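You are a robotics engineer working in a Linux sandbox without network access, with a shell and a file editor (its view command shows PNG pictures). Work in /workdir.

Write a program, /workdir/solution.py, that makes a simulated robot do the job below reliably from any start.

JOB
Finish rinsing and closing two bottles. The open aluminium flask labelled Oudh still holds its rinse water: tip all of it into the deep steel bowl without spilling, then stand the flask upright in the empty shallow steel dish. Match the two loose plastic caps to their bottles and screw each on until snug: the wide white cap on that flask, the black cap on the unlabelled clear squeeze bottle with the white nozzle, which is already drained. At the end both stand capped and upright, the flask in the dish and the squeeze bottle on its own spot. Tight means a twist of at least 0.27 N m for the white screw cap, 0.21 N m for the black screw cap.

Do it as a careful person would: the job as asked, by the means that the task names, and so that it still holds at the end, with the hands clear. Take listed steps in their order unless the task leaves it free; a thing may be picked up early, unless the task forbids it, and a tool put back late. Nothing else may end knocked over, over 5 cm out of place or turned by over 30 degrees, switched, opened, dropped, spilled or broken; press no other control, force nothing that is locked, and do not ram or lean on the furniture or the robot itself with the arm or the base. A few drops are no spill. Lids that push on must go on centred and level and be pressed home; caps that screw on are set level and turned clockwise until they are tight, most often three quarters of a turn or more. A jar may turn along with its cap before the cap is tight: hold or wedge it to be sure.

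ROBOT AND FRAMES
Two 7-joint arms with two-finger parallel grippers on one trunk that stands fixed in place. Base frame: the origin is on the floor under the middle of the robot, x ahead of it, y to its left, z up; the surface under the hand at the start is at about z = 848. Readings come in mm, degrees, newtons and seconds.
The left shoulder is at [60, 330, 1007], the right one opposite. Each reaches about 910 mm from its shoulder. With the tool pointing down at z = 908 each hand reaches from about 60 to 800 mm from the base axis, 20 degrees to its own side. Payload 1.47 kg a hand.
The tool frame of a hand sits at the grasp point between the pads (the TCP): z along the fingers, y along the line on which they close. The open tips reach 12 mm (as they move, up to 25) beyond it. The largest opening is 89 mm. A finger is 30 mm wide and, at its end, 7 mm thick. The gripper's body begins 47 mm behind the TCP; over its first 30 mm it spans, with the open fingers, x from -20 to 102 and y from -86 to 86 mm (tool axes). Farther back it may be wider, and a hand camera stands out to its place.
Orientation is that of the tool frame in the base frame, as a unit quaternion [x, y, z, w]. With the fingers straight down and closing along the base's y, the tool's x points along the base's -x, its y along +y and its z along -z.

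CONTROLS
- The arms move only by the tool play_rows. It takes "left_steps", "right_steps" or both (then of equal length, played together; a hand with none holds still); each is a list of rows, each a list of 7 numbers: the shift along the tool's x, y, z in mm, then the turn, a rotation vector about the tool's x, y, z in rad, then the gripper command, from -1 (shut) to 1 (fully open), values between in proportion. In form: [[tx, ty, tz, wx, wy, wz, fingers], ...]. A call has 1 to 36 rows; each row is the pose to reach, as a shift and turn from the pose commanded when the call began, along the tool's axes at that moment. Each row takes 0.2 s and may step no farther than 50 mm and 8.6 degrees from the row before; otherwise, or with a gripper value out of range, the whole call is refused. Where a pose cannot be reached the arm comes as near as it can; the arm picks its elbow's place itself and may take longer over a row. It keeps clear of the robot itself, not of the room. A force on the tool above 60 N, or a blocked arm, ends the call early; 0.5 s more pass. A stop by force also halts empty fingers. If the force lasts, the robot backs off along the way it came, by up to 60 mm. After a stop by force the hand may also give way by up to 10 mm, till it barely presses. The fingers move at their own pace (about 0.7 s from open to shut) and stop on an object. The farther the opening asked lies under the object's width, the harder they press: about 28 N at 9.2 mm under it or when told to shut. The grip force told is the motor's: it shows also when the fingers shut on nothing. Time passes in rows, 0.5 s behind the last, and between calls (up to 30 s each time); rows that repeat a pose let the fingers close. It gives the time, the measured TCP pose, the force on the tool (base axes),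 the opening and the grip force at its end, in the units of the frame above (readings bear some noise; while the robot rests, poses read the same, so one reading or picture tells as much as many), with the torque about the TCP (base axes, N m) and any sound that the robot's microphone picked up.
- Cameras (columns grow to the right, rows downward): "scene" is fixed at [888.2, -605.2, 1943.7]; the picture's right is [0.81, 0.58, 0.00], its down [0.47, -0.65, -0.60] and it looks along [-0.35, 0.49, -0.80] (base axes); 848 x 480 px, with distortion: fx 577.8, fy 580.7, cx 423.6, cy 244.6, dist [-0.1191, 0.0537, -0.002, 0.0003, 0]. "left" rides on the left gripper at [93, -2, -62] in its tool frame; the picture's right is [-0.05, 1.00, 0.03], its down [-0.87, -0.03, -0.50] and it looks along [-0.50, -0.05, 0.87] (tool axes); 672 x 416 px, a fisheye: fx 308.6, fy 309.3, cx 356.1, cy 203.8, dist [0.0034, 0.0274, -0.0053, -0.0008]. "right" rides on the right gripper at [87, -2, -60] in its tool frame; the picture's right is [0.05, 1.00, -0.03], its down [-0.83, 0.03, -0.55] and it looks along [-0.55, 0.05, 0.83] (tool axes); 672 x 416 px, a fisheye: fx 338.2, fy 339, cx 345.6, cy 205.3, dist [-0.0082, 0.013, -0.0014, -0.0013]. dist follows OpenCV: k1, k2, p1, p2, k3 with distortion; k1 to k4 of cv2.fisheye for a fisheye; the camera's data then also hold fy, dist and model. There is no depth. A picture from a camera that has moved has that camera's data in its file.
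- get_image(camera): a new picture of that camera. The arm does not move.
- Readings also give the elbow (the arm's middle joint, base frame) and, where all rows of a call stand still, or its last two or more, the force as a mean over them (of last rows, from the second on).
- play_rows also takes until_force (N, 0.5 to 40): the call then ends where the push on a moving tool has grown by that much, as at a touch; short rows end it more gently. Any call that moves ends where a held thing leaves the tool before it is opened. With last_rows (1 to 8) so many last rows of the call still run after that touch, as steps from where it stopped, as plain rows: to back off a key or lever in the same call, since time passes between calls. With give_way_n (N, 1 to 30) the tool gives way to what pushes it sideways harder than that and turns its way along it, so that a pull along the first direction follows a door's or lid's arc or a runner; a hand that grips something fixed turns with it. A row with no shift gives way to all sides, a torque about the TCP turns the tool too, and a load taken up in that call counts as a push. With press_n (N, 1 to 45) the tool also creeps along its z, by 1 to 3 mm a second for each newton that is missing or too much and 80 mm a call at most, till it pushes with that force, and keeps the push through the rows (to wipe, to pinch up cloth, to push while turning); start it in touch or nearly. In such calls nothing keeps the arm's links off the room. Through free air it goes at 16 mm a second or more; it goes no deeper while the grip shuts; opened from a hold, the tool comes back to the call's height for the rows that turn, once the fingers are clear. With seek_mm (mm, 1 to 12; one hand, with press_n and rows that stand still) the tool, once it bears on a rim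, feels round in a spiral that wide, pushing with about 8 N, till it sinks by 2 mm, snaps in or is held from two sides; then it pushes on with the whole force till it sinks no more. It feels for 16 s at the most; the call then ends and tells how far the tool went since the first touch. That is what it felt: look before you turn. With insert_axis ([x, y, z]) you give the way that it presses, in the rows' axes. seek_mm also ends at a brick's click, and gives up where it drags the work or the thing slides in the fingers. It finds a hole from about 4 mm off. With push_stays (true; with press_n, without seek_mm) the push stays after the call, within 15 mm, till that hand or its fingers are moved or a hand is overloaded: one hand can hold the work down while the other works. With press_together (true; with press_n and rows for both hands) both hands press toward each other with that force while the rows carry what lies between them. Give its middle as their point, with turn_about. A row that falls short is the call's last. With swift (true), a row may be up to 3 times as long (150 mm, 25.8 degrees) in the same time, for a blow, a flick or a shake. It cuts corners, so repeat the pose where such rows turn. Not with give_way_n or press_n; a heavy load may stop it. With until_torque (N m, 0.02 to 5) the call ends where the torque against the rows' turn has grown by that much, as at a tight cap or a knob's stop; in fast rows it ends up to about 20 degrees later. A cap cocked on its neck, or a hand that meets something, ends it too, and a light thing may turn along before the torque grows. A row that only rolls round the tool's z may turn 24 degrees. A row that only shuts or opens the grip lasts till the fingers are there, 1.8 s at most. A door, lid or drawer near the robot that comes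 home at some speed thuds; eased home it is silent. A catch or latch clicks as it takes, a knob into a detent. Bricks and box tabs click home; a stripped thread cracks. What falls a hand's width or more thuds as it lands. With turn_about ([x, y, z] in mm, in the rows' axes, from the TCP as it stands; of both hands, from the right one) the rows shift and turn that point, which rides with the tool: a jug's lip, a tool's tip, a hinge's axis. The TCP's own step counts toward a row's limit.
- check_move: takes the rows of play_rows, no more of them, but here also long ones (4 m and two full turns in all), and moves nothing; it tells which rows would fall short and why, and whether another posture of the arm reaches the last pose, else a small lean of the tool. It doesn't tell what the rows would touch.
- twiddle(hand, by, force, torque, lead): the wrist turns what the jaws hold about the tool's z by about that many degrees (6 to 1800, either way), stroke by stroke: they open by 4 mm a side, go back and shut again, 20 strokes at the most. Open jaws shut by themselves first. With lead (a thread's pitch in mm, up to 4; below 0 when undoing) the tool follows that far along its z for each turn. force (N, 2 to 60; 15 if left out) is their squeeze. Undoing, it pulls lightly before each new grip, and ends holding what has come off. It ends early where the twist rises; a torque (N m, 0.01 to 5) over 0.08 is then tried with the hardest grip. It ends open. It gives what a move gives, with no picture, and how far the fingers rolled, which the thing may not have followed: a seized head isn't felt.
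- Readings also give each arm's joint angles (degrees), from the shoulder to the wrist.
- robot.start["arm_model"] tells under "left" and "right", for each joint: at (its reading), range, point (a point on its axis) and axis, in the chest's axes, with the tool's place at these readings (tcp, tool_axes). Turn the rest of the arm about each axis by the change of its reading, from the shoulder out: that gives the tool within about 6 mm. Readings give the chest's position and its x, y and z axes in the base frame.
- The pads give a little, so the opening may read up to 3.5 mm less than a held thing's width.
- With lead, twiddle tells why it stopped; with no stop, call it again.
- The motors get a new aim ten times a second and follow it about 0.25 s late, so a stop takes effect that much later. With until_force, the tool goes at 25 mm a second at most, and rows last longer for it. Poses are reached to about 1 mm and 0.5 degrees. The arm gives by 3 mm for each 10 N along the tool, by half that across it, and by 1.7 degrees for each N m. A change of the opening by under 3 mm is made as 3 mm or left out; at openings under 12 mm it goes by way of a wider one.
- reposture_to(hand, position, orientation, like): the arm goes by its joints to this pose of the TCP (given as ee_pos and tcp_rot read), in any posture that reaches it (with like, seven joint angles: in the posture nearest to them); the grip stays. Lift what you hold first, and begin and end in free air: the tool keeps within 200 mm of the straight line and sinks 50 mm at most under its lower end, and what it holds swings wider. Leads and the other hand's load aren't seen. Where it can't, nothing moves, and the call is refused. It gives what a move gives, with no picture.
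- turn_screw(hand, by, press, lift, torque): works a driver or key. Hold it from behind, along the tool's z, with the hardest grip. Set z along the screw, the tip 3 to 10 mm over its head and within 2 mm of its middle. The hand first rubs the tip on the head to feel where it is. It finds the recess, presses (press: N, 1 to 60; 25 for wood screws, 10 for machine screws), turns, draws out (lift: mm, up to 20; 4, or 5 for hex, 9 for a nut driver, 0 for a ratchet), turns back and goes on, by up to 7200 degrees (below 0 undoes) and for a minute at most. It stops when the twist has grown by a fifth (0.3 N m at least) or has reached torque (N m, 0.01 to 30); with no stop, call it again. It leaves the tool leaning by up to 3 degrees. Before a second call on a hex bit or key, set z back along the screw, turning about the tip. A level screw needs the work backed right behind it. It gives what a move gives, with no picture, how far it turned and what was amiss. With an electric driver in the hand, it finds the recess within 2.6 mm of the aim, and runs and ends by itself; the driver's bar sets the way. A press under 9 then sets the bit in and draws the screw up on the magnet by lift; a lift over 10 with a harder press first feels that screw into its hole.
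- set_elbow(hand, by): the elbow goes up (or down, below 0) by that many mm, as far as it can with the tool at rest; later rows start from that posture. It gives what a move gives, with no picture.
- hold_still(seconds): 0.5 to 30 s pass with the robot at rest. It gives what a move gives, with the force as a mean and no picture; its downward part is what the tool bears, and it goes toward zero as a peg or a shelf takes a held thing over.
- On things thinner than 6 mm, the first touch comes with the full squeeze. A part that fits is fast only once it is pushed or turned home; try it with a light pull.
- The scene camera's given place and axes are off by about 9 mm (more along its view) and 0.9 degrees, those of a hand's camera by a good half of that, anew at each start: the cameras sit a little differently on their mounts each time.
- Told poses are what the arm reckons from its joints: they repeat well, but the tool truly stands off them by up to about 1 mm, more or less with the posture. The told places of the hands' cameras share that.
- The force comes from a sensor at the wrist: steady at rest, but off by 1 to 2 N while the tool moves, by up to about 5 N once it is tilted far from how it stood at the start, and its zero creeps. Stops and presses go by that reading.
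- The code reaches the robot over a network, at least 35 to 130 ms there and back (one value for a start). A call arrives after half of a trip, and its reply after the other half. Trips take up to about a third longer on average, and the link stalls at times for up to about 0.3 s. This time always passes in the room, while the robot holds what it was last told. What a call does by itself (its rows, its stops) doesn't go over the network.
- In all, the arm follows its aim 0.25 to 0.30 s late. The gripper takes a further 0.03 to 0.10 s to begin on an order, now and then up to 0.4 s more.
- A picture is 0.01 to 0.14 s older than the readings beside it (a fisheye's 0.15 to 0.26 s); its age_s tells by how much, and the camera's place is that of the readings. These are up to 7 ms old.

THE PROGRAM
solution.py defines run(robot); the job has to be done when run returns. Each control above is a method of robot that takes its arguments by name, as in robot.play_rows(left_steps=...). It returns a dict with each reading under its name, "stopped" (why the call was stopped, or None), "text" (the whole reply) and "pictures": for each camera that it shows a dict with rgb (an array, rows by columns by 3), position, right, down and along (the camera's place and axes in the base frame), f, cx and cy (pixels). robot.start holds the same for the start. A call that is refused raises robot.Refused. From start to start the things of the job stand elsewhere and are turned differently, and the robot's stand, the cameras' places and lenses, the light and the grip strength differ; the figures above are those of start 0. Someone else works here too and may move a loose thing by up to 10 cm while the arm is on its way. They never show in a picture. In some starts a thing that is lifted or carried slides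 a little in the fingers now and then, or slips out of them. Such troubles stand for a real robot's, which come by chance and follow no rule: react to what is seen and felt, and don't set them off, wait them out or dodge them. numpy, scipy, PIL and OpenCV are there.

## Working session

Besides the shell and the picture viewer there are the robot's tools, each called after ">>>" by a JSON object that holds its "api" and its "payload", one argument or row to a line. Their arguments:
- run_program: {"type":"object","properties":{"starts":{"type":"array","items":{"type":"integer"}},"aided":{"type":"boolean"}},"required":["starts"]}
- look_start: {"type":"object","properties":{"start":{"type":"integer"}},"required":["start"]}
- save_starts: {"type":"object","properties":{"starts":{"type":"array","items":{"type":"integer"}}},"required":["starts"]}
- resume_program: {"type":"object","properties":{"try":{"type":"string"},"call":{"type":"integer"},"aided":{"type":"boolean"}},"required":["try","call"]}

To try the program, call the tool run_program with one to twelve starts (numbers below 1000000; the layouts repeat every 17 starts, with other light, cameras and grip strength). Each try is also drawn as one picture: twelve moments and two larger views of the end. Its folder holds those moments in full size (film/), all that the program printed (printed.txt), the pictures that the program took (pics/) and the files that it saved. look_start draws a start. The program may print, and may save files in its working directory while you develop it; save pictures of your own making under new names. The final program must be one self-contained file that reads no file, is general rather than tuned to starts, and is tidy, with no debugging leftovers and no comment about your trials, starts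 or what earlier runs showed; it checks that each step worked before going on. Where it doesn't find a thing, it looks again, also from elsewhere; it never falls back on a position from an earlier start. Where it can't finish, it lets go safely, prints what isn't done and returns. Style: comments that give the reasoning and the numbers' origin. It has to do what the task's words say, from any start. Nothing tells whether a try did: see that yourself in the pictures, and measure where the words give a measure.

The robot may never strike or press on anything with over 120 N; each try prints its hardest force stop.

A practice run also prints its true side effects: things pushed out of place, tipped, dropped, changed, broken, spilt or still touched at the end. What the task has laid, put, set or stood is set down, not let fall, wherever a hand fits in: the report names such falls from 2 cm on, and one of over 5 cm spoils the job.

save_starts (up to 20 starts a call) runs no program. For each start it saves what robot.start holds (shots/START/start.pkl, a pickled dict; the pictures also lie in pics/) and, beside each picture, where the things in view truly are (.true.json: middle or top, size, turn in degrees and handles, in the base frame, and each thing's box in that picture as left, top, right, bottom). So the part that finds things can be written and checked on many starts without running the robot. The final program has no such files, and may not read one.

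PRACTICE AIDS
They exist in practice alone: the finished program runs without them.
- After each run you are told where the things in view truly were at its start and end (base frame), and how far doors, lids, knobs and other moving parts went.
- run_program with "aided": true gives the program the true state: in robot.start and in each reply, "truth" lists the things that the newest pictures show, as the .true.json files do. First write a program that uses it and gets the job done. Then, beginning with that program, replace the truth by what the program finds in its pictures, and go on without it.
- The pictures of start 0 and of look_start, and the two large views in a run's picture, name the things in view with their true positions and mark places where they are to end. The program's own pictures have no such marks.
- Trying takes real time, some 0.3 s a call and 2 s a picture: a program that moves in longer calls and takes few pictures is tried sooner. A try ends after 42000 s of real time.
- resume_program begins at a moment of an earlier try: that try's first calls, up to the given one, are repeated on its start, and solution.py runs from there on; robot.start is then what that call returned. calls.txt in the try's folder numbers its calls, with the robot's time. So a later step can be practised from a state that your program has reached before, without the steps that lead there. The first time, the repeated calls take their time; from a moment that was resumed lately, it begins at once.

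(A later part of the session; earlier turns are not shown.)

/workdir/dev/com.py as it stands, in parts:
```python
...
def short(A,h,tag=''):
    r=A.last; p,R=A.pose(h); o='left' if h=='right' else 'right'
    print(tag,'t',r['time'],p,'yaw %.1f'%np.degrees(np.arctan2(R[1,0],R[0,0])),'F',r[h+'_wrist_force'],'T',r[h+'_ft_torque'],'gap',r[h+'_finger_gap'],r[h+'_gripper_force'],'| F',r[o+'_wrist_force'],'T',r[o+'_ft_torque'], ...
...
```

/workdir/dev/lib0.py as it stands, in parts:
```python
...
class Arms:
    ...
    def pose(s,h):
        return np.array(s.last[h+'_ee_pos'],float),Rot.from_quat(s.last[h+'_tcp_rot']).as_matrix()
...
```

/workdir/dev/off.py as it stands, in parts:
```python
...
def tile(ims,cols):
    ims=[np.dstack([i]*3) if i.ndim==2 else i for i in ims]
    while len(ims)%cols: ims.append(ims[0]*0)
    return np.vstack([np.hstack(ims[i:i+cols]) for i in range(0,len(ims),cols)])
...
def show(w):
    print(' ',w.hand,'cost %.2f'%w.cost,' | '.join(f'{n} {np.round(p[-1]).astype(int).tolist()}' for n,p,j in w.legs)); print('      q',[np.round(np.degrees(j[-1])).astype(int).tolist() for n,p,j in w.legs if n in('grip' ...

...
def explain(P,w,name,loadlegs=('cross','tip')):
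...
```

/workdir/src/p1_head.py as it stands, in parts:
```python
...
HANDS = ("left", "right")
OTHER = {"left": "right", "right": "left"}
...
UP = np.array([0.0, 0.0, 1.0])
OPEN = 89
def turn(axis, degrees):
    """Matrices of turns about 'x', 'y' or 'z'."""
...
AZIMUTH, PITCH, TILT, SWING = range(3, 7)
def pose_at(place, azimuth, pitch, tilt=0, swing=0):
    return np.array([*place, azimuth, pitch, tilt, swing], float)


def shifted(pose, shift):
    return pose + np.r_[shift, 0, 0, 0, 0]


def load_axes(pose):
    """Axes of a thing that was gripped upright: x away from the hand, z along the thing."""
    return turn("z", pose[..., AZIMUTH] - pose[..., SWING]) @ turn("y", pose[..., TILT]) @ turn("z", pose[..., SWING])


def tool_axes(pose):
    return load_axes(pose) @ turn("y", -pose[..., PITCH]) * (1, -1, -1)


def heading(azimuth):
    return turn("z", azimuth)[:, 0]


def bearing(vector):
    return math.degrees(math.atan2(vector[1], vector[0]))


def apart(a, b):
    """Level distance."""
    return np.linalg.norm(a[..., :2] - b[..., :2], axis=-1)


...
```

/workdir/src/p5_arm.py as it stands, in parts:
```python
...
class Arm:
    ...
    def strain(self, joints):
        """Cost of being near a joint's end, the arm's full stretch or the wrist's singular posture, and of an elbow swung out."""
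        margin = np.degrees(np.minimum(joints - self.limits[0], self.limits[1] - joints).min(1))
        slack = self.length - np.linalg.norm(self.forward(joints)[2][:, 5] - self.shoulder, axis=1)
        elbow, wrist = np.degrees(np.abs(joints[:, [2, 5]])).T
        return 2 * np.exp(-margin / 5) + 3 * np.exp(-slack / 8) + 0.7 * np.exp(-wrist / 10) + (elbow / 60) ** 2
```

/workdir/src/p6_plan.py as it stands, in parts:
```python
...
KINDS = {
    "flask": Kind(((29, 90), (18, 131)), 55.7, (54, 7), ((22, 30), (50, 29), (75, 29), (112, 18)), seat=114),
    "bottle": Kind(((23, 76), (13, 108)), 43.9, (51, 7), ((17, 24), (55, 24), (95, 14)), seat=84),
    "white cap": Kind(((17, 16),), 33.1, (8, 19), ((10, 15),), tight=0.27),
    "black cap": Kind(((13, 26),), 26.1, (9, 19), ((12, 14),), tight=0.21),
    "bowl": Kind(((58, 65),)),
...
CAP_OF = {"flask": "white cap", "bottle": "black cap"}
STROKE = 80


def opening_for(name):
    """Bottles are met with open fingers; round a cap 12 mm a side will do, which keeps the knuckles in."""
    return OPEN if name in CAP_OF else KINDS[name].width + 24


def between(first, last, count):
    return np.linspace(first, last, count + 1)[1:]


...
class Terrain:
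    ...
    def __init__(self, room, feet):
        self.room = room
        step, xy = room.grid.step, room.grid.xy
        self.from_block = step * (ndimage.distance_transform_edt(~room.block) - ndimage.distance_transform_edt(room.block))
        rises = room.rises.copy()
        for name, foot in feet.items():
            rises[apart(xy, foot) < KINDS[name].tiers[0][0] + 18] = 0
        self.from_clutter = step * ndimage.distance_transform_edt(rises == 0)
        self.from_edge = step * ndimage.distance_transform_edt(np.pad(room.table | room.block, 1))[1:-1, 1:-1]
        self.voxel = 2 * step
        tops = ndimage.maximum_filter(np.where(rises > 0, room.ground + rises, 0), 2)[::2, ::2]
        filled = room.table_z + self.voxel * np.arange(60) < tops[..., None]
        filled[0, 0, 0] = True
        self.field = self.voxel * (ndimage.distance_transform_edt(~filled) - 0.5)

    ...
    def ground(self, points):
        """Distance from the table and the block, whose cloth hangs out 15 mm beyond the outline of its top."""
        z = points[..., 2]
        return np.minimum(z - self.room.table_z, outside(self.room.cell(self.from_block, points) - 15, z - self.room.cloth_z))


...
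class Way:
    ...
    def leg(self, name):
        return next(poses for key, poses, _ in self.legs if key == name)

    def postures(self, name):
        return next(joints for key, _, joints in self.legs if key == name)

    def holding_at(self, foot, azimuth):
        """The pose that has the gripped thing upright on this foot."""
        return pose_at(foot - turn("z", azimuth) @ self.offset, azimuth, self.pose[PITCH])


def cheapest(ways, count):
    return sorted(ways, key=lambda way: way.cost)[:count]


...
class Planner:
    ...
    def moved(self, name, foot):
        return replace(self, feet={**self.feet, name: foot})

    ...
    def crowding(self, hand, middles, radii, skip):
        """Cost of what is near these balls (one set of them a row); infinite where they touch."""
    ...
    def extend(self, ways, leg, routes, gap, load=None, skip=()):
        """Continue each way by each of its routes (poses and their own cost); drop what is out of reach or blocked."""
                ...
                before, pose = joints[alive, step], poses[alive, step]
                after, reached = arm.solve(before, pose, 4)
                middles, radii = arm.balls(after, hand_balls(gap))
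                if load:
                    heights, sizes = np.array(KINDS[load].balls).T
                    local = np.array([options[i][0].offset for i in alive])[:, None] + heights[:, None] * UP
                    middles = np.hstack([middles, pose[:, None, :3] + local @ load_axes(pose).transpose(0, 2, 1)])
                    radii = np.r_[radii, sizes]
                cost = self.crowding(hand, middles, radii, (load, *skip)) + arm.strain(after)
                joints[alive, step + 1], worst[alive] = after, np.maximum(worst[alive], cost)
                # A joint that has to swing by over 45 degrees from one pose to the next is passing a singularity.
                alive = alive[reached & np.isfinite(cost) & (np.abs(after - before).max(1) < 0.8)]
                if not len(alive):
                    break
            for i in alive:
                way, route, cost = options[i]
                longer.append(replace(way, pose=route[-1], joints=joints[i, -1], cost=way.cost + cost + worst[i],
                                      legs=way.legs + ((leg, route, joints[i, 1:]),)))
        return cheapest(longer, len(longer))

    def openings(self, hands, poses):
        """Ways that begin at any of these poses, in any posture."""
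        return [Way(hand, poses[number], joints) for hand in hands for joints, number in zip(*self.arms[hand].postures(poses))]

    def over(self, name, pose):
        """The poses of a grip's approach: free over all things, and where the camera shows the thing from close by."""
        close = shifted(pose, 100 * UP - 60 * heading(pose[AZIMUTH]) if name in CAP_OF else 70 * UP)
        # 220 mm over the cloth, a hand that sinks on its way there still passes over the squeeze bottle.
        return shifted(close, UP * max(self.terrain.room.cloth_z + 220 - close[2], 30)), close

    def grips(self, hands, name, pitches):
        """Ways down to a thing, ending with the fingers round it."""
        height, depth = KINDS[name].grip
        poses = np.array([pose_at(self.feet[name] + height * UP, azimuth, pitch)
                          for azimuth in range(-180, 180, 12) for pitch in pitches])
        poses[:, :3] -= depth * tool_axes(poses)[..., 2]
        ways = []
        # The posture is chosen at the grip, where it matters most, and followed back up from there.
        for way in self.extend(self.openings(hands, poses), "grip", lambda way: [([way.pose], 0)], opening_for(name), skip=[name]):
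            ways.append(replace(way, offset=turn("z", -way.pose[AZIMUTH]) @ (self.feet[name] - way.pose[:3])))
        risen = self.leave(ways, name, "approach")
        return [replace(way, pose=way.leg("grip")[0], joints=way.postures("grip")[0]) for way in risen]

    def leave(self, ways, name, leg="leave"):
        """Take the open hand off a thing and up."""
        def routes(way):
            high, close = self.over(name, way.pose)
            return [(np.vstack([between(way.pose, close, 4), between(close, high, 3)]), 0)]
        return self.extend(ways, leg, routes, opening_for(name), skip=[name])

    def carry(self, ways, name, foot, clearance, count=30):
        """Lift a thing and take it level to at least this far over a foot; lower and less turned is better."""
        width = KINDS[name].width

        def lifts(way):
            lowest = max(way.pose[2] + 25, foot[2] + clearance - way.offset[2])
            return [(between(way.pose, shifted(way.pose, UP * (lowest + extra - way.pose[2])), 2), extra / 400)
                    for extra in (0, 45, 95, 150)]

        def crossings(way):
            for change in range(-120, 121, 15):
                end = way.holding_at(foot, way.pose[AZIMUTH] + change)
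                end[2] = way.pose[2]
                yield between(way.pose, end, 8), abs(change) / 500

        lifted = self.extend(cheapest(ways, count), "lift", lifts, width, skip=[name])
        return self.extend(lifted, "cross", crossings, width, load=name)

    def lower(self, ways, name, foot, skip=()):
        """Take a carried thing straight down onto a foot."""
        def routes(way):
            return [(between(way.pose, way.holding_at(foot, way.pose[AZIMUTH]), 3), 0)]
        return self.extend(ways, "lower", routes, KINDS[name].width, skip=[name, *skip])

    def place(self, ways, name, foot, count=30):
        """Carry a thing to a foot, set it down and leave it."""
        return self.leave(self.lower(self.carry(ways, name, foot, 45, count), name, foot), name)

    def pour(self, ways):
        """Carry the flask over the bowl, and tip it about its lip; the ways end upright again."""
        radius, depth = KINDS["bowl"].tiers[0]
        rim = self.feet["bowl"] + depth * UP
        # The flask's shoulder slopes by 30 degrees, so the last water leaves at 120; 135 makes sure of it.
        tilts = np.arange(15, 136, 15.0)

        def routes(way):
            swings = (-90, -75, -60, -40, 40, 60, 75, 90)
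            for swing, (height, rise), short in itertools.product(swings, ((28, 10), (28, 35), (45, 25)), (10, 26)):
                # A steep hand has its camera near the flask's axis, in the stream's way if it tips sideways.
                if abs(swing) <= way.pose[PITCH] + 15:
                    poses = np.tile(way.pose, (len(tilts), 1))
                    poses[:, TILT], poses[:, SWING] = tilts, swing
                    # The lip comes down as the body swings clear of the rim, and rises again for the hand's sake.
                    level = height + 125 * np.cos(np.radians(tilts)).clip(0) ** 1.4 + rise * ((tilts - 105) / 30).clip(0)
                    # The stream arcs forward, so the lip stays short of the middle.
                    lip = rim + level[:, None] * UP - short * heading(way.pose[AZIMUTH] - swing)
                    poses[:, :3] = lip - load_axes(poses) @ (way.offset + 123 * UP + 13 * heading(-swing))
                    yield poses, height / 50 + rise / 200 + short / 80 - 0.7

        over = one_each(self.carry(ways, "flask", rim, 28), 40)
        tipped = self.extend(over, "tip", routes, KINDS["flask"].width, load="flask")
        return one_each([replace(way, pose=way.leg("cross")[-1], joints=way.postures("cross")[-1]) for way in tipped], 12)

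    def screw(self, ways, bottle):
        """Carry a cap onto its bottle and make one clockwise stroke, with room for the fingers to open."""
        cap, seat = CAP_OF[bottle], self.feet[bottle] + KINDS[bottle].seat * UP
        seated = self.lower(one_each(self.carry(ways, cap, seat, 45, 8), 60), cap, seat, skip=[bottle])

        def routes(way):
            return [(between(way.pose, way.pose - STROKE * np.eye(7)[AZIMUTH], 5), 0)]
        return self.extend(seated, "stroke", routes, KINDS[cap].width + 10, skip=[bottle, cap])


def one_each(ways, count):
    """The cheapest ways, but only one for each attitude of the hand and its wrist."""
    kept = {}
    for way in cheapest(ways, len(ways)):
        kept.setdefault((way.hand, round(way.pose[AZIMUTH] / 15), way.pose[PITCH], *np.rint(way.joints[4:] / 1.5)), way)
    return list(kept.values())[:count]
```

```bash
cd /workdir; python - <<'EOF'
s=open('/workdir/src/p6_plan.py').read()
a=s.index('    def pour(self, ways):'); b=s.index('    def screw(self, ways, bottle):')
s=s[:a]+'''    def pour(self, ways):
        """Carry the flask over the bowl and tip it about its lip; the ways end upright again."""
        rim = self.feet["bowl"] + KINDS["bowl"].tiers[0][1] * UP
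        # The lip is held 15 mm off the bowl's middle, on the side that is farthest from the block.
        sides = rim + 15 * heading(np.arange(0, 360, 15))
        aim = sides[np.argmax(self.terrain.ground(rim + 4 * (sides - rim)))]
        # The flask's shoulder slopes by 30 degrees, so the last water leaves at 120; 135 makes sure of it.
        tilts = np.arange(15, 136, 15.0)

        def routes(way):
            # Turning about the vertical while tipping lets the wrist stay clear of the block and of its own limits.
            for swing, drift, (height, rise) in itertools.product(range(-90, 91, 20), range(-90, 91, 30),
                                                                  ((28, 25), (50, 10), (75, 0))):
                # A steep hand has its camera near the flask's axis, in the stream's way if it tips sideways.
                if 20 < abs(swing) <= way.pose[PITCH] + 15:
                    poses = np.tile(way.pose, (len(tilts), 1))
                    poses[:, TILT], poses[:, SWING] = tilts, swing
                    poses[:, AZIMUTH] += drift * (tilts / tilts[-1]) ** 1.5
                    # The lip comes down as the body swings clear of the rim, and rises again for the camera's sake.
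                    level = height + (153 - height) * np.cos(np.radians(tilts)).clip(0) ** 1.4 + rise * (tilts / 30 - 3.5).clip(0)
                    # The stream arcs forward, so the lip stays 8 mm short.
                    lip = aim + level[:, None] * UP - 8 * heading(poses[:, AZIMUTH] - swing)
                    poses[:, :3] = lip - load_axes(poses) @ (way.offset + LIP_HEIGHT * UP + LIP_RADIUS * heading(-swing))
                    yield poses, (height - 28) / 50 + abs(drift) / 400

        over = one_each(self.carry(ways, "flask", aim, 28), 50)
        tipped = self.extend(over, "tip", routes, KINDS["flask"].width, load="flask")
        return one_each([replace(way, pose=way.leg("cross")[-1], joints=way.postures("cross")[-1]) for way in tipped], 12)

'''+s[b:]
s=s.replace('STROKE = 80\n','LIP_HEIGHT, LIP_RADIUS = 123, 13\nDISH_FLOOR = 4\nSTROKE = 80\n')
a=s.index('    def over(self, name, pose):'); b=s.index('    def grips(')
s=s[:a]+s[b:]
s=s.replace('''        """Take the open hand off a thing and up."""
        def routes(way):
            high, close = self.over(name, way.pose)
''','''        """Take the open hand off a thing: to where its camera shows all of it (the fourth pose), then to travel height."""
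        def routes(way):
            close = shifted(way.pose, 125 * UP - 70 * heading(way.pose[AZIMUTH]) if name in CAP_OF else 70 * UP)
            inward = 50 * heading(bearing(self.arms[way.hand].shoulder - close[:3])) * (name in CAP_OF)
            high = shifted(close, inward + UP * max(self.terrain.travel_z - close[2], 0))
''')
s=s.replace('''        self.room = room
        step,''','''        self.room = room
        # At this height a hand may sink by 50 mm and roll its camera under, and still passes over the squeeze bottle.
        self.travel_z = room.cloth_z + 250
        step,''')
s=s.replace('''                cost = self.crowding(hand, middles, radii, (load, *skip)) + arm.strain(after)
''','''                # A joint that has to swing far from one pose to the next is passing a singularity.
                swing = np.degrees(np.abs(after - before).max(1))
                cost = self.crowding(hand, middles, radii, (load, *skip)) + arm.strain(after) + (swing / 42) ** 4
''').replace('''                # A joint that has to swing by over 45 degrees from one pose to the next is passing a singularity.
                alive = alive[reached & np.isfinite(cost) & (np.abs(after - before).max(1) < 0.8)]''','''                alive = alive[reached & np.isfinite(cost) & (swing < 50)]''')
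a=s.index('\n\ndef one_each')
s=s[:a]+'''
    def lookouts(self, hands, targets):
        """Poses at travel height from which the camera has a free view of these points."""
        middle = targets.mean(0)
        poses = np.array([pose_at(middle, azimuth, pitch) for azimuth in range(-180, 180, 20) for pitch in (35, 50, 62, 72)])
        place, along = (tool_axes(poses) @ vector for vector in ((90, 0, -61), (-0.5, 0, 0.87)))
        distance = (middle[2] - self.terrain.travel_z - place[:, 2]) / along[:, 2]
        poses[:, :3] -= place + distance[:, None] * along

        def routes(way):
            camera = way.pose[:3] + tool_axes(way.pose) @ (90, 0, -61)
            sight = np.linspace(targets, camera, 25)[1:].reshape(-1, 3)
            others, radii = self.bodies[OTHER[way.hand]]
            hidden = (cdist(sight, others) < radii).any(1) | (self.terrain.ground(sight) < 0)
            return [([way.pose], 4 * hidden.reshape(24, -1).any(0).mean() + abs(way.pose[PITCH] - 55) / 60)]
        return self.extend(self.openings(hands, poses), "look", routes, OPEN)

    def free_spots(self, name, count):
        """Feet with much room round them, on the table or the block, near the middle of both arms' reach."""
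        terrain, room = self.terrain, self.terrain.room
        free = np.minimum.reduce([terrain.from_clutter, terrain.from_edge, np.abs(terrain.from_block - 30) - 20]
                                 + [apart(room.grid.xy, foot) - KINDS[other].tiers[0][0] for other, foot in self.feet.items()
                                    if other != name])
        cost = np.where(free > 60, 3 * np.exp(-free / 45) + apart(room.grid.xy, np.array([480, 0])) / 300, np.inf)
        spots = []
        while len(spots) < count and np.isfinite(cost.min()):
            spots.append(room.grid.at(room.ground)[np.unravel_index(cost.argmin(), cost.shape)])
            cost[apart(room.grid.xy, spots[-1]) < 70] = np.inf
        return spots

    def shift(self, name, foot):
        """Ways to pick a thing up and stand it on another foot. A cap that is far off is taken with the hand leaning."""
        return self.place(self.grips(HANDS, name, SIDE_PITCHES if name in CAP_OF else (0, 12, 24, 36)), name, foot, 12)

    def closing_here(self, bottle):
        """Cost and ways for one hand to hold a bottle where it stands while the other fetches its cap and screws."""
        cap, pairs = CAP_OF[bottle], [(np.inf, None, None)]
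        for hand in HANDS:
            if self.screw(self.grips([OTHER[hand]], cap, [0])[:2], bottle):
                for hold in self.grips([hand], bottle, [85])[:5]:
                    beside = self.beside(hand, hold.joints[None], KINDS[bottle].width)
                    for way in beside.screw(beside.grips([OTHER[hand]], cap, [0]), bottle)[:1]:
                        pairs.append((hold.cost + way.cost, hold, way))
        return min(pairs, key=lambda pair: pair[0])

    def arrangement(self, bottle):
        """What has to be moved where, if anything, so that a bottle can be closed with room to spare."""
        def choices(planner, name, count):
            yield 0, planner, {}
            for foot in planner.free_spots(name, count):
                for way in planner.shift(name, foot)[:1]:
                    # Each extra carry is a risk of its own; a bottle also has to be carried back.
                    yield (way.cost + 1.5) * (2 if name == bottle else 1), planner.moved(name, foot), {name: foot}

        least, best = np.inf, None
        for bottle_cost, planner, bottle_move in choices(self, bottle, 5):
            for cap_cost, both, cap_move in choices(planner, CAP_OF[bottle], 2):
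                # Closing itself costs about 1.5 even in the open, since the two hands work so close together.
                if bottle_cost + cap_cost + 1.5 >= least:
                    break
                cost = bottle_cost + cap_cost + both.closing_here(bottle)[0]
                if cost < least:
                    least, best = cost, {**bottle_move, **cap_move}
            if least < 4.5:
                break
        return best
'''+s[a:]
s=s.replace('STROKE = 80\n','STROKE = 80\nSIDE_PITCHES = (58, 67, 76, 85)\n')
open('/workdir/src/p6_plan.py','w').write(s)
s=open('/workdir/src/p1_head.py').read()
s=s.replace('turn("z", azimuth)[:, 0]','turn("z", azimuth)[..., 0]')
open('/workdir/src/p1_head.py','w').write(s)
s=open('/workdir/src/p5_arm.py').read()
s=s.replace('0.7 * np.exp(-wrist / 10)','2 * np.exp(-wrist / 9)')
open('/workdir/src/p5_arm.py','w').write(s)
EOF
cat > dev/t.py <<'EOF'
exec(open('/workdir/dev/off.py').read())
for s in map(int,sys.argv[1:]):
    P=planner(s); t=time.time(); print('=====',s)
    d=P.place(P.pour(P.grips(HANDS,'flask',SIDE_PITCHES)),'flask',P.feet['dish']+4*UP); print('t %.1f'%(time.time()-t)); 
    if d: show(d[0])
    P=P.moved('flask',P.feet['dish']+4*UP)
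    for b in CAP_OF:
        t=time.time(); A=P.arrangement(b); print(b,A,'t %.1f'%(time.time()-t))
        if A is None: continue
        Q=P
        for n,f in A.items(): w=Q.shift(n,f)[0]; print('   shift',n,w.hand,round(w.cost,1),w.leg('grip')[0][3:5],w.pose[3]); Q=Q.moved(n,f)
        c,h,w=Q.closing_here(b); print('   hold',h.hand,round(h.cost,1),h.pose[3:5],'cap',round(w.cost,1),w.leg('grip')[0][3],w.leg('lower')[0][3])
        if s in(0,2): explain(Q.beside(h.hand,h.joints[None],KINDS[b].width),w,CAP_OF[b])
        P=replace(P,feet={k:v for k,v in P.feet.items() if k!=CAP_OF[b]})
EOF
(python dev/t.py 0 1 4 13 > /tmp/a.txt 2>&1 &  python dev/t.py 2 3 7 11 > /tmp/b.txt 2>&1; wait); cat /tmp/a.txt /tmp/b.txt | cut -c1-330
```

```text
===== 0
t 2.6
  left cost 6.77 grip [704, 109, 776, -96, 58, 0, 0] | approach [663, 190, 1098, -96, 58, 0, 0] | lift [704, 109, 914, -96, 58, 0, 0] | cross [653, -18, 914, -81, 58, 0, 0] | tip [694, -14, 917, -141, 58, 135, 30] | lift [653, -18, 939, -81, 58, 0, 0] | cross [812, 101, 939, -66, 58, 0, 0] | lower [812, 101, 780, -66, 58, 0, 0] 
      q [[3, 63, 0, 65, 62, 73, -125], [79, 75, -66, 110, 11, -44, -100], [7, 67, 1, 59, 76, 48, -111]]
flask {'flask': array([452.  ,  80.  , 847.83]), 'white cap': array([ 496.  , -100.  ,  847.83])} t 17.7
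   shift flask left 0.7 [-60.  58.] -90.0
   shift white cap left 2.8 [-72.  24.] -102.0
   hold left 0.8 [-72.  85.] cap 1.1 0.0 -30.0
    grip     ground    6(b0) clutter   92(b0) bottle   27 other   96 strain 0.01 [ 496 -100  875    0    0    0    0] [ 28  11   0 120   0  49  28]
    approach ground   23(b1) clutter   86(b0) bottle   33 other   99 strain 0.01 [ 496 -100 1098    0    0    0    0] [28  3  0 92  0 85 28]
    lift     ground  104(b1) clutter  124(b0) bottle   53 other  148 strain 0.00 [ 496 -100 1079    0    0    0    0] [28  3  0 95  0 82 28]
    cross    ground  199(b43) clutter  149(b1) flask   68 other   51 strain 0.01 [ 452   80 1079  -30    0    0    0] [41 19  6 74 -2 87 78]
    lower    ground  116(b1) clutter   87(b1) flask   -3 other   23 strain 0.01 [452  80 989 -30   0   0   0] [41 18  6 90 -2 72 78]
    stroke   ground  116(b7) clutter   81(b1) flask   -3 other   25 strain 0.04 [ 452   80  989 -110    0    0    0] [ 49  18  -3  90   1  72 156]
bottle {} t 1.8
   hold left 1.7 [-108.   85.] cap 2.2 -60.0 -60.0
    grip     ground    5(b0) clutter  131(b30) bottle   21 other   25 strain 0.01 [ 496 -193  876  -60    0    0    0] [ 17   4   0 128   0  48  77]
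    approach ground   23(b1) clutter  147(b1) bottle   28 other   25 strain 0.01 [ 496 -193 1098  -60    0    0    0] [ 17  -4   0 100   0  84  77]
    lift     ground   90(b1) clutter  163(b1) bottle   44 other   43 strain 0.00 [ 496 -193 1050  -60    0    0    0] [ 17  -4   0 108   0  76  77]
    cross    ground  172(b43) clutter  174(b43) bottle   64 other   35 strain 0.01 [ 422 -152 1050  -60    0    0    0] [ 21 -15   5 119   1  76  85]
    lower    ground   87(b7) clutter  106(b0) bottle   -2 other   11 strain 0.01 [ 422 -152  960  -60    0    0    0] [ 21 -12   5 131   1  61  85]
    stroke   ground   87(b6) clutter   96(b1) bottle   -2 other   20 strain 0.25 [ 422 -152  960 -140    0    0    0] [ 13 -12  12 131   3  61 164]
===== 1
t 2.7
  left cost 3.38 grip [737, 75, 765, -48, 67, 0, 0] | approach [643, 142, 1087, -48, 67, 0, 0] | lift [737, 75, 903, -48, 67, 0, 0] | cross [718, -63, 903, -63, 67, 0, 0] | tip [741, -32, 886, -93, 67, 135, 30] | lift [718, -63, 928, -63, 67, 0, 0] | cross [849, 68, 928, -48, 67, 0, 0] | lower [849, 68, 769, -48, 67, 0, 0] | lea
      q [[14, 51, 0, 92, 127, 39, -149], [76, 83, -72, 68, -5, 37, -67], [14, 73, 0, 53, 105, 32, -122]]
flask {'flask': array([ 532.  , -124.  ,  836.86]), 'white cap': array([396.  ,   4.  , 836.86])} t 25.5
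   shift flask left 0.8 [-48.  67.] -108.0
   shift white cap left 1.3 [24. 24.] 84.0
   hold left 0.8 [-108.   85.] cap 1.2 120.0 105.0
bottle {} t 1.9
   hold left 1.7 [-108.   85.] cap 2.0 -60.0 -60.0
===== 4
t 2.5
  right cost 5.59 grip [723, 19, 768, -36, 58, 0, 0] | approach [624, 33, 1090, -36, 58, 0, 0] | lift [723, 19, 906, -36, 58, 0, 0] | cross [659, -116, 906, -21, 58, 0, 0] | tip [639, -152, 893, 9, 58, 135, -50] | lift [659, -116, 931, -21, 58, 0, 0] | cross [829, -16, 931, -6, 58, 0, 0] | lower [829, -16, 772, -6, 58, 0, 0] | l
      q [[41, 70, 0, 55, -68, 63, 116], [43, 72, -6, 49, -68, 114, -23], [27, 72, -5, 53, -83, 24, 104]]
flask {'flask': array([480.  ,  56.  , 840.16]), 'white cap': array([468.  , -60.  , 840.16])} t 13.9
   shift flask right 1.1 [48. 58.] 123.0
   shift white cap left 2.1 [ 0. 24.] 15.0
   hold left 0.7 [-72.  85.] cap 1.2 -60.0 -30.0
bottle {} t 12.2
   hold left 2.6 [-108.   85.] cap 2.3 -72.0 -57.0
===== 13
t 2.7
  right cost 3.29 grip [692, 78, 763, 84, 58, 0, 0] | approach [641, -16, 1085, 84, 58, 0, 0] | lift [692, 78, 901, 84, 58, 0, 0] | cross [602, -97, 901, 114, 58, 0, 0] | tip [635, -114, 889, 174, 58, 135, 30] | lift [602, -97, 926, 114, 58, 0, 0] | cross [797, 53, 926, 54, 58, 0, 0] | lower [797, 53, 767, 54, 58, 0, 0] | leave 
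      q [[22, 62, 0, 69, 80, 49, -120], [74, 63, -47, 82, -39, 74, -80], [26, 72, -1, 53, 90, 25, -105]]
flask {'flask': array([448.  , 104.  , 834.53]), 'white cap': array([452.  , -80.  , 834.53])} t 19.5
   shift flask left 0.4 [-60.  58.] -90.0
   shift white cap left 1.3 [-72.  24.] -117.0
   hold left 0.8 [-144.   85.] cap 1.3 60.0 75.0
bottle {} t 9.8
   hold left 2.1 [-108.   85.] cap 2.7 -72.0 -57.0
===== 2
t 3.2
  right cost 1.86 grip [556, -158, 772, 72, 58, 0, 0] | approach [485, -236, 1094, 72, 58, 0, 0] | lift [556, -158, 910, 72, 58, 0, 0] | cross [591, -5, 910, 87, 58, 0, 0] | tip [555, 21, 898, -3, 58, 135, 30] | lift [591, -5, 935, 87, 58, 0, 0] | cross [447, -141, 935, 87, 58, 0, 0] | lower [447, -141, 776, 87, 58, 0, 0] | leav
      q [[2, 30, 0, 125, 93, 53, -150], [13, 54, -2, 75, 72, 101, 27], [4, 22, -1, 138, 83, 58, -156]]
flask {} t 1.6
   hold left 2.1 [-84.  85.] cap 1.9 -72.0 -42.0
    grip     ground    6(b1) clutter   22(b1) flask   61 other   71 strain 0.07 [ 540 -242  741  -72    0    0    0] [ 10  26   0 125   0  30  82]
    approach ground   23(b1) clutter   29(b0) flask   68 other   82 strain 0.06 [ 540 -242 1094  -72    0    0    0] [10  2  0 94  0 84 82]
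    lift     ground  106(b1) clutter   46(b30) flask   93 other  104 strain 0.01 [ 540 -242  949  -72    0    0    0] [ 10   4   0 115   0  61  82]
    cross    ground  184(b6) clutter  110(b30) flask   68 other   51 strain 0.02 [ 447 -135  949  -42    0    0    0] [ 19  -6   8 126   1  59  68]
    lower    ground  120(b7) clutter  134(b6) flask   -3 other   23 strain 0.03 [ 447 -135  859  -42    0    0    0] [ 19   2   8 134   0  44  69]
    stroke   ground  120(b6) clutter  123(b6) flask   -3 other   25 strain 0.04 [ 447 -135  859 -122    0    0    0] [ 20   2   7 134   0  44 149]
bottle {'bottle': array([460.  ,  80.  , 714.39]), 'black cap': array([344.  ,   0.  , 714.39])} t 19.0
   shift bottle left 1.0 [-48.  58.] -78.0
   shift black cap left 1.5 [12. 36.] 57.0
   hold left 3.4 [-84.  85.] cap 1.8 -24.0 -39.0
    grip     ground    5(b0) clutter  175(b30) flask   47 other   45 strain 0.13 [344   0 742 -24   0   0   0] [ 49  19   0 136   0  25  73]
    approach ground   23(b1) clutter  181(b14) flask   51 other   51 strain 0.09 [ 344    0 1094  -24    0    0    0] [ 49  -8   0 105   0  83  73]
    lift     ground   90(b1) clutter  219(b6) flask   75 other   87 strain 0.03 [344   0 916 -24   0   0   0] [ 49  -3   0 129   0  54  73]
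    cross    ground  172(b43) clutter  160(b0) bottle   64 other   35 strain 0.00 [460  80 916 -39   0   0   0] [48 22 -2 96  1 61 84]
    lower    ground   87(b1) clutter   96(b6) bottle   -2 other   14 strain 0.01 [460  80 826 -39   0   0   0] [ 48  29  -2 102   1  49  84]
    stroke   ground   87(b7) clutter   96(b0) bottle   -2 other   20 strain 0.15 [ 460   80  826 -119    0    0    0] [ 60  30 -16 102  11  50 158]
===== 3
t 3.1
  right cost 2.25 grip [529, -198, 781, 60, 67, 0, 0] | approach [445, -267, 1102, 60, 67, 0, 0] | lift [529, -198, 919, 60, 67, 0, 0] | cross [616, -80, 919, 75, 67, 0, 0] | tip [595, -38, 908, -15, 67, 135, 50] | lift [616, -80, 944, 75, 67, 0, 0] | cross [425, -172, 944, 90, 67, 0, 0] | lower [425, -172, 785, 90, 67, 0, 0] | 
      q [[-5, 26, 0, 137, 107, 61, -162], [5, 25, 7, 121, 112, 64, -3], [-6, 24, -1, 139, 77, 70, -162]]
flask {} t 2.2
   hold left 0.7 [-96.  85.] cap 1.6 -96.0 -51.0
bottle {'bottle': array([460. ,  76. , 723.9]), 'black cap': array([360. , -16. , 723.9])} t 21.3
   shift bottle left 1.5 [ 0. 58.] 60.0
   shift black cap left 1.6 [ 0. 36.] 60.0
   hold left 3.8 [-84.  85.] cap 1.8 -24.0 -39.0
===== 7
t 3.3
  right cost 1.65 grip [525, -154, 777, 108, 58, 0, 0] | approach [498, -232, 1099, 108, 58, 0, 0] | lift [525, -154, 915, 108, 58, 0, 0] | cross [571, 22, 915, 93, 58, 0, 0] | tip [532, 44, 903, 3, 58, 135, 30] | lift [571, 22, 940, 93, 58, 0, 0] | cross [415, -130, 940, 93, 58, 0, 0] | lower [415, -130, 781, 93, 58, 0, 0] | le
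      q [[0, 39, 0, 107, 57, 73, -147], [15, 55, 0, 72, 70, 103, 28], [4, 19, 0, 141, 79, 59, -157]]
flask {} t 1.3
   hold left 1.3 [-96.  85.] cap 1.3 -48.0 -48.0
bottle None t 21.8
===== 11
t 3.3
  right cost 1.62 grip [582, -107, 781, 108, 67, 0, 0] | approach [556, -187, 1103, 108, 67, 0, 0] | lift [582, -107, 919, 108, 67, 0, 0] | cross [628, 20, 919, 108, 67, 0, 0] | tip [587, 44, 908, 18, 67, 135, 50] | lift [628, 20, 944, 108, 67, 0, 0] | cross [470, -100, 944, 108, 67, 0, 0] | lower [470, -100, 785, 108, 67, 0, 0]
      q [[2, 52, 0, 89, 63, 82, -142], [18, 44, -5, 90, 88, 85, 13], [3, 36, 0, 117, 67, 76, -153]]
flask {} t 1.6
   hold left 1.2 [-84.  85.] cap 1.4 84.0 129.0
bottle {'bottle': array([492.  ,  24.  , 723.83]), 'black cap': array([352.  ,  28.  , 723.83])} t 23.3
   shift bottle left 0.8 [-48.  58.] -78.0
   shift black cap left 1.7 [-48.  36.] -108.0
   hold left 3.3 [-72.  85.] cap 2.9 -108.0 -33.0
```

```bash
cd /workdir; python - <<'EOF'
s=open('/workdir/src/p6_plan.py').read()
a=s.index('    def leave(self'); b=s.index('    def lower(self')
s=s[:a]+'''    def leave(self, ways, name, leg="leave"):
        """Take the open hand off a thing: to where its camera shows all of it, then to travel height."""
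        def routes(way):
            close = close_view(way.pose, name)
            inward = heading(bearing(self.arms[way.hand].shoulder - close[:3]))
            # The arm reaches less far when it is high.
            for back in (0, 80, 160):
                high = shifted(close, back * inward + UP * max(self.terrain.travel_z - close[2], 0))
                yield np.vstack([between(way.pose, close, 4), between(close, high, 4)]), back / 1000

        best = {}
        for way in self.extend(ways, leg, routes, opening_for(name), skip=[name]):
            best.setdefault(way.legs[-2][2].tobytes(), way)
        return list(best.values())

    def carry(self, ways, name, foot, clearance, count=30):
        """Lift a thing and take it upright to at least this far over a foot; lower and less turned is better."""
        width = KINDS[name].width

        def lifts(way):
            return [(between(way.pose, shifted(way.pose, UP * rise), 2), rise / 400) for rise in (35, 75, 120, 170, 230)]

        def crossings(way):
            for change in range(-120, 121, 15):
                poses = between(way.pose, way.holding_at(foot + clearance * UP, way.pose[AZIMUTH] + change), 8)
                # What height is still missing is gained in the first five eighths of the way.
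                poses[:, 2] = way.pose[2] + max(poses[-1, 2] - way.pose[2], 0) * np.minimum(np.arange(1, 9) / 5, 1)
                yield poses, abs(change) / 500

        lifted = self.extend(cheapest(ways, count), "lift", lifts, width, skip=[name])
        return self.extend(lifted, "cross", crossings, width, load=name)

'''+s[b:]
s=s.replace('''def between(''','''def close_view(grip, name):
    """The pose near a grip from which the camera shows the thing and its surroundings, the hand still above them."""
    return shifted(grip, 125 * UP - 70 * heading(grip[AZIMUTH]) if name in CAP_OF else 70 * UP)


def between(''')
s=s.replace('self.grips([hand], bottle, [85])[:5]','self.grips([hand], bottle, [78, 85])[:6]')
open('/workdir/src/p6_plan.py','w').write(s)
EOF
sed -i 's/if s in(0,2): explain/if s in(): explain/; s/    if d: show(d\[0\])/    if d: print(d[0].hand,d[0].cost)/' dev/t.py
(python dev/t.py 0 1 4 13 > /tmp/a.txt 2>&1 &  python dev/t.py 2 3 7 11 > /tmp/b.txt 2>&1; wait); cat /tmp/a.txt /tmp/b.txt | cut -c1-330
```

```text
===== 0
t 3.2
left 7.155894717722142
flask {'flask': array([452.  ,  80.  , 847.83])} t 22.0
   shift flask left 0.9 [-60.  58.] -90.0
   hold right 0.9 [120.  85.] cap 3.4 -72.0 -27.0
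bottle {} t 36.3
   hold left 0.5 [-108.   78.] cap 4.9 -60.0 -60.0
===== 1
t 3.2
left 3.6597799358237655
flask {'flask': array([468.  ,   8.  , 836.86])} t 26.2
   shift flask left 1.0 [-48.  67.] -93.0
   hold right 0.9 [132.  85.] cap 3.0 -12.0 -12.0
bottle {} t 20.9
   hold left 1.0 [-96.  78.] cap 4.2 -60.0 -60.0
===== 4
t 3.0
right 5.911712908586674
flask {'flask': array([460.  , -12.  , 840.16]), 'white cap': array([700.  ,  64.  , 710.36])} t 42.5
   shift flask right 1.4 [48. 58.] 123.0
   shift white cap left 1.2 [12. 12.] 12.0
   hold right 1.0 [120.  85.] cap 1.5 -24.0 -24.0
bottle {} t 34.8
   hold left 0.5 [-120.   78.] cap 5.9 -72.0 -72.0
===== 13
t 2.7
right 3.5838107433369206
flask {'flask': array([440.  , -36.  , 834.53])} t 22.3
   shift flask left 0.6 [-60.  58.] -120.0
   hold right 0.8 [144.  85.] cap 1.4 -36.0 -6.0
bottle {'black cap': array([440.  , -36.  , 834.53])} t 71.0
   shift black cap right 1.1 [0. 0.] 0.0
   hold right 0.6 [72. 78.] cap 5.2 24.0 114.0
===== 2
t 4.1
right 2.1529881033663734
flask {} t 3.4
   hold left 2.1 [-84.  85.] cap 2.4 -72.0 -42.0
bottle {'bottle': array([460.  ,  80.  , 714.39]), 'black cap': array([452.  , -12.  , 714.39])} t 36.1
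   shift bottle left 1.1 [-48.  58.] -78.0
   shift black cap left 1.7 [12. 24.] 42.0
   hold right 2.0 [-48.  85.] cap 2.7 -48.0 -18.0
===== 3
t 4.0
right 2.5331749892192157
flask {} t 3.8
   hold left 0.7 [-96.  85.] cap 2.0 -96.0 -51.0
bottle {'bottle': array([460. ,  76. , 723.9]), 'black cap': array([476. , -36. , 723.9])} t 40.1
   shift bottle left 1.5 [ 0. 58.] 60.0
   shift black cap left 1.5 [ 0. 24.] 30.0
   hold right 2.0 [-48.  85.] cap 2.5 -48.0 -18.0
===== 7
t 4.3
right 1.941848401137641
flask {} t 3.4
   hold left 1.3 [-96.  85.] cap 1.5 -48.0 -48.0
bottle {'bottle': array([360.  , 192.  , 719.41]), 'black cap': array([428.  ,  96.  , 719.41])} t 34.4
   shift bottle left 1.1 [-60.  58.] -105.0
   shift black cap left 1.3 [24. 24.] 54.0
   hold right 4.4 [72. 78.] cap 7.6 -12.0 108.0
===== 11
t 4.0
right 1.9125496843163037
flask {} t 3.6
   hold left 1.2 [-84.  85.] cap 1.8 84.0 129.0
bottle {'bottle': array([492.  ,  24.  , 723.83]), 'black cap': array([352.  ,  28.  , 723.83])} t 40.9
   shift bottle left 0.9 [-48.  58.] -78.0
   shift black cap left 1.6 [24. 24.] 84.0
   hold left 3.3 [-72.  85.] cap 3.3 -108.0 -33.0
```

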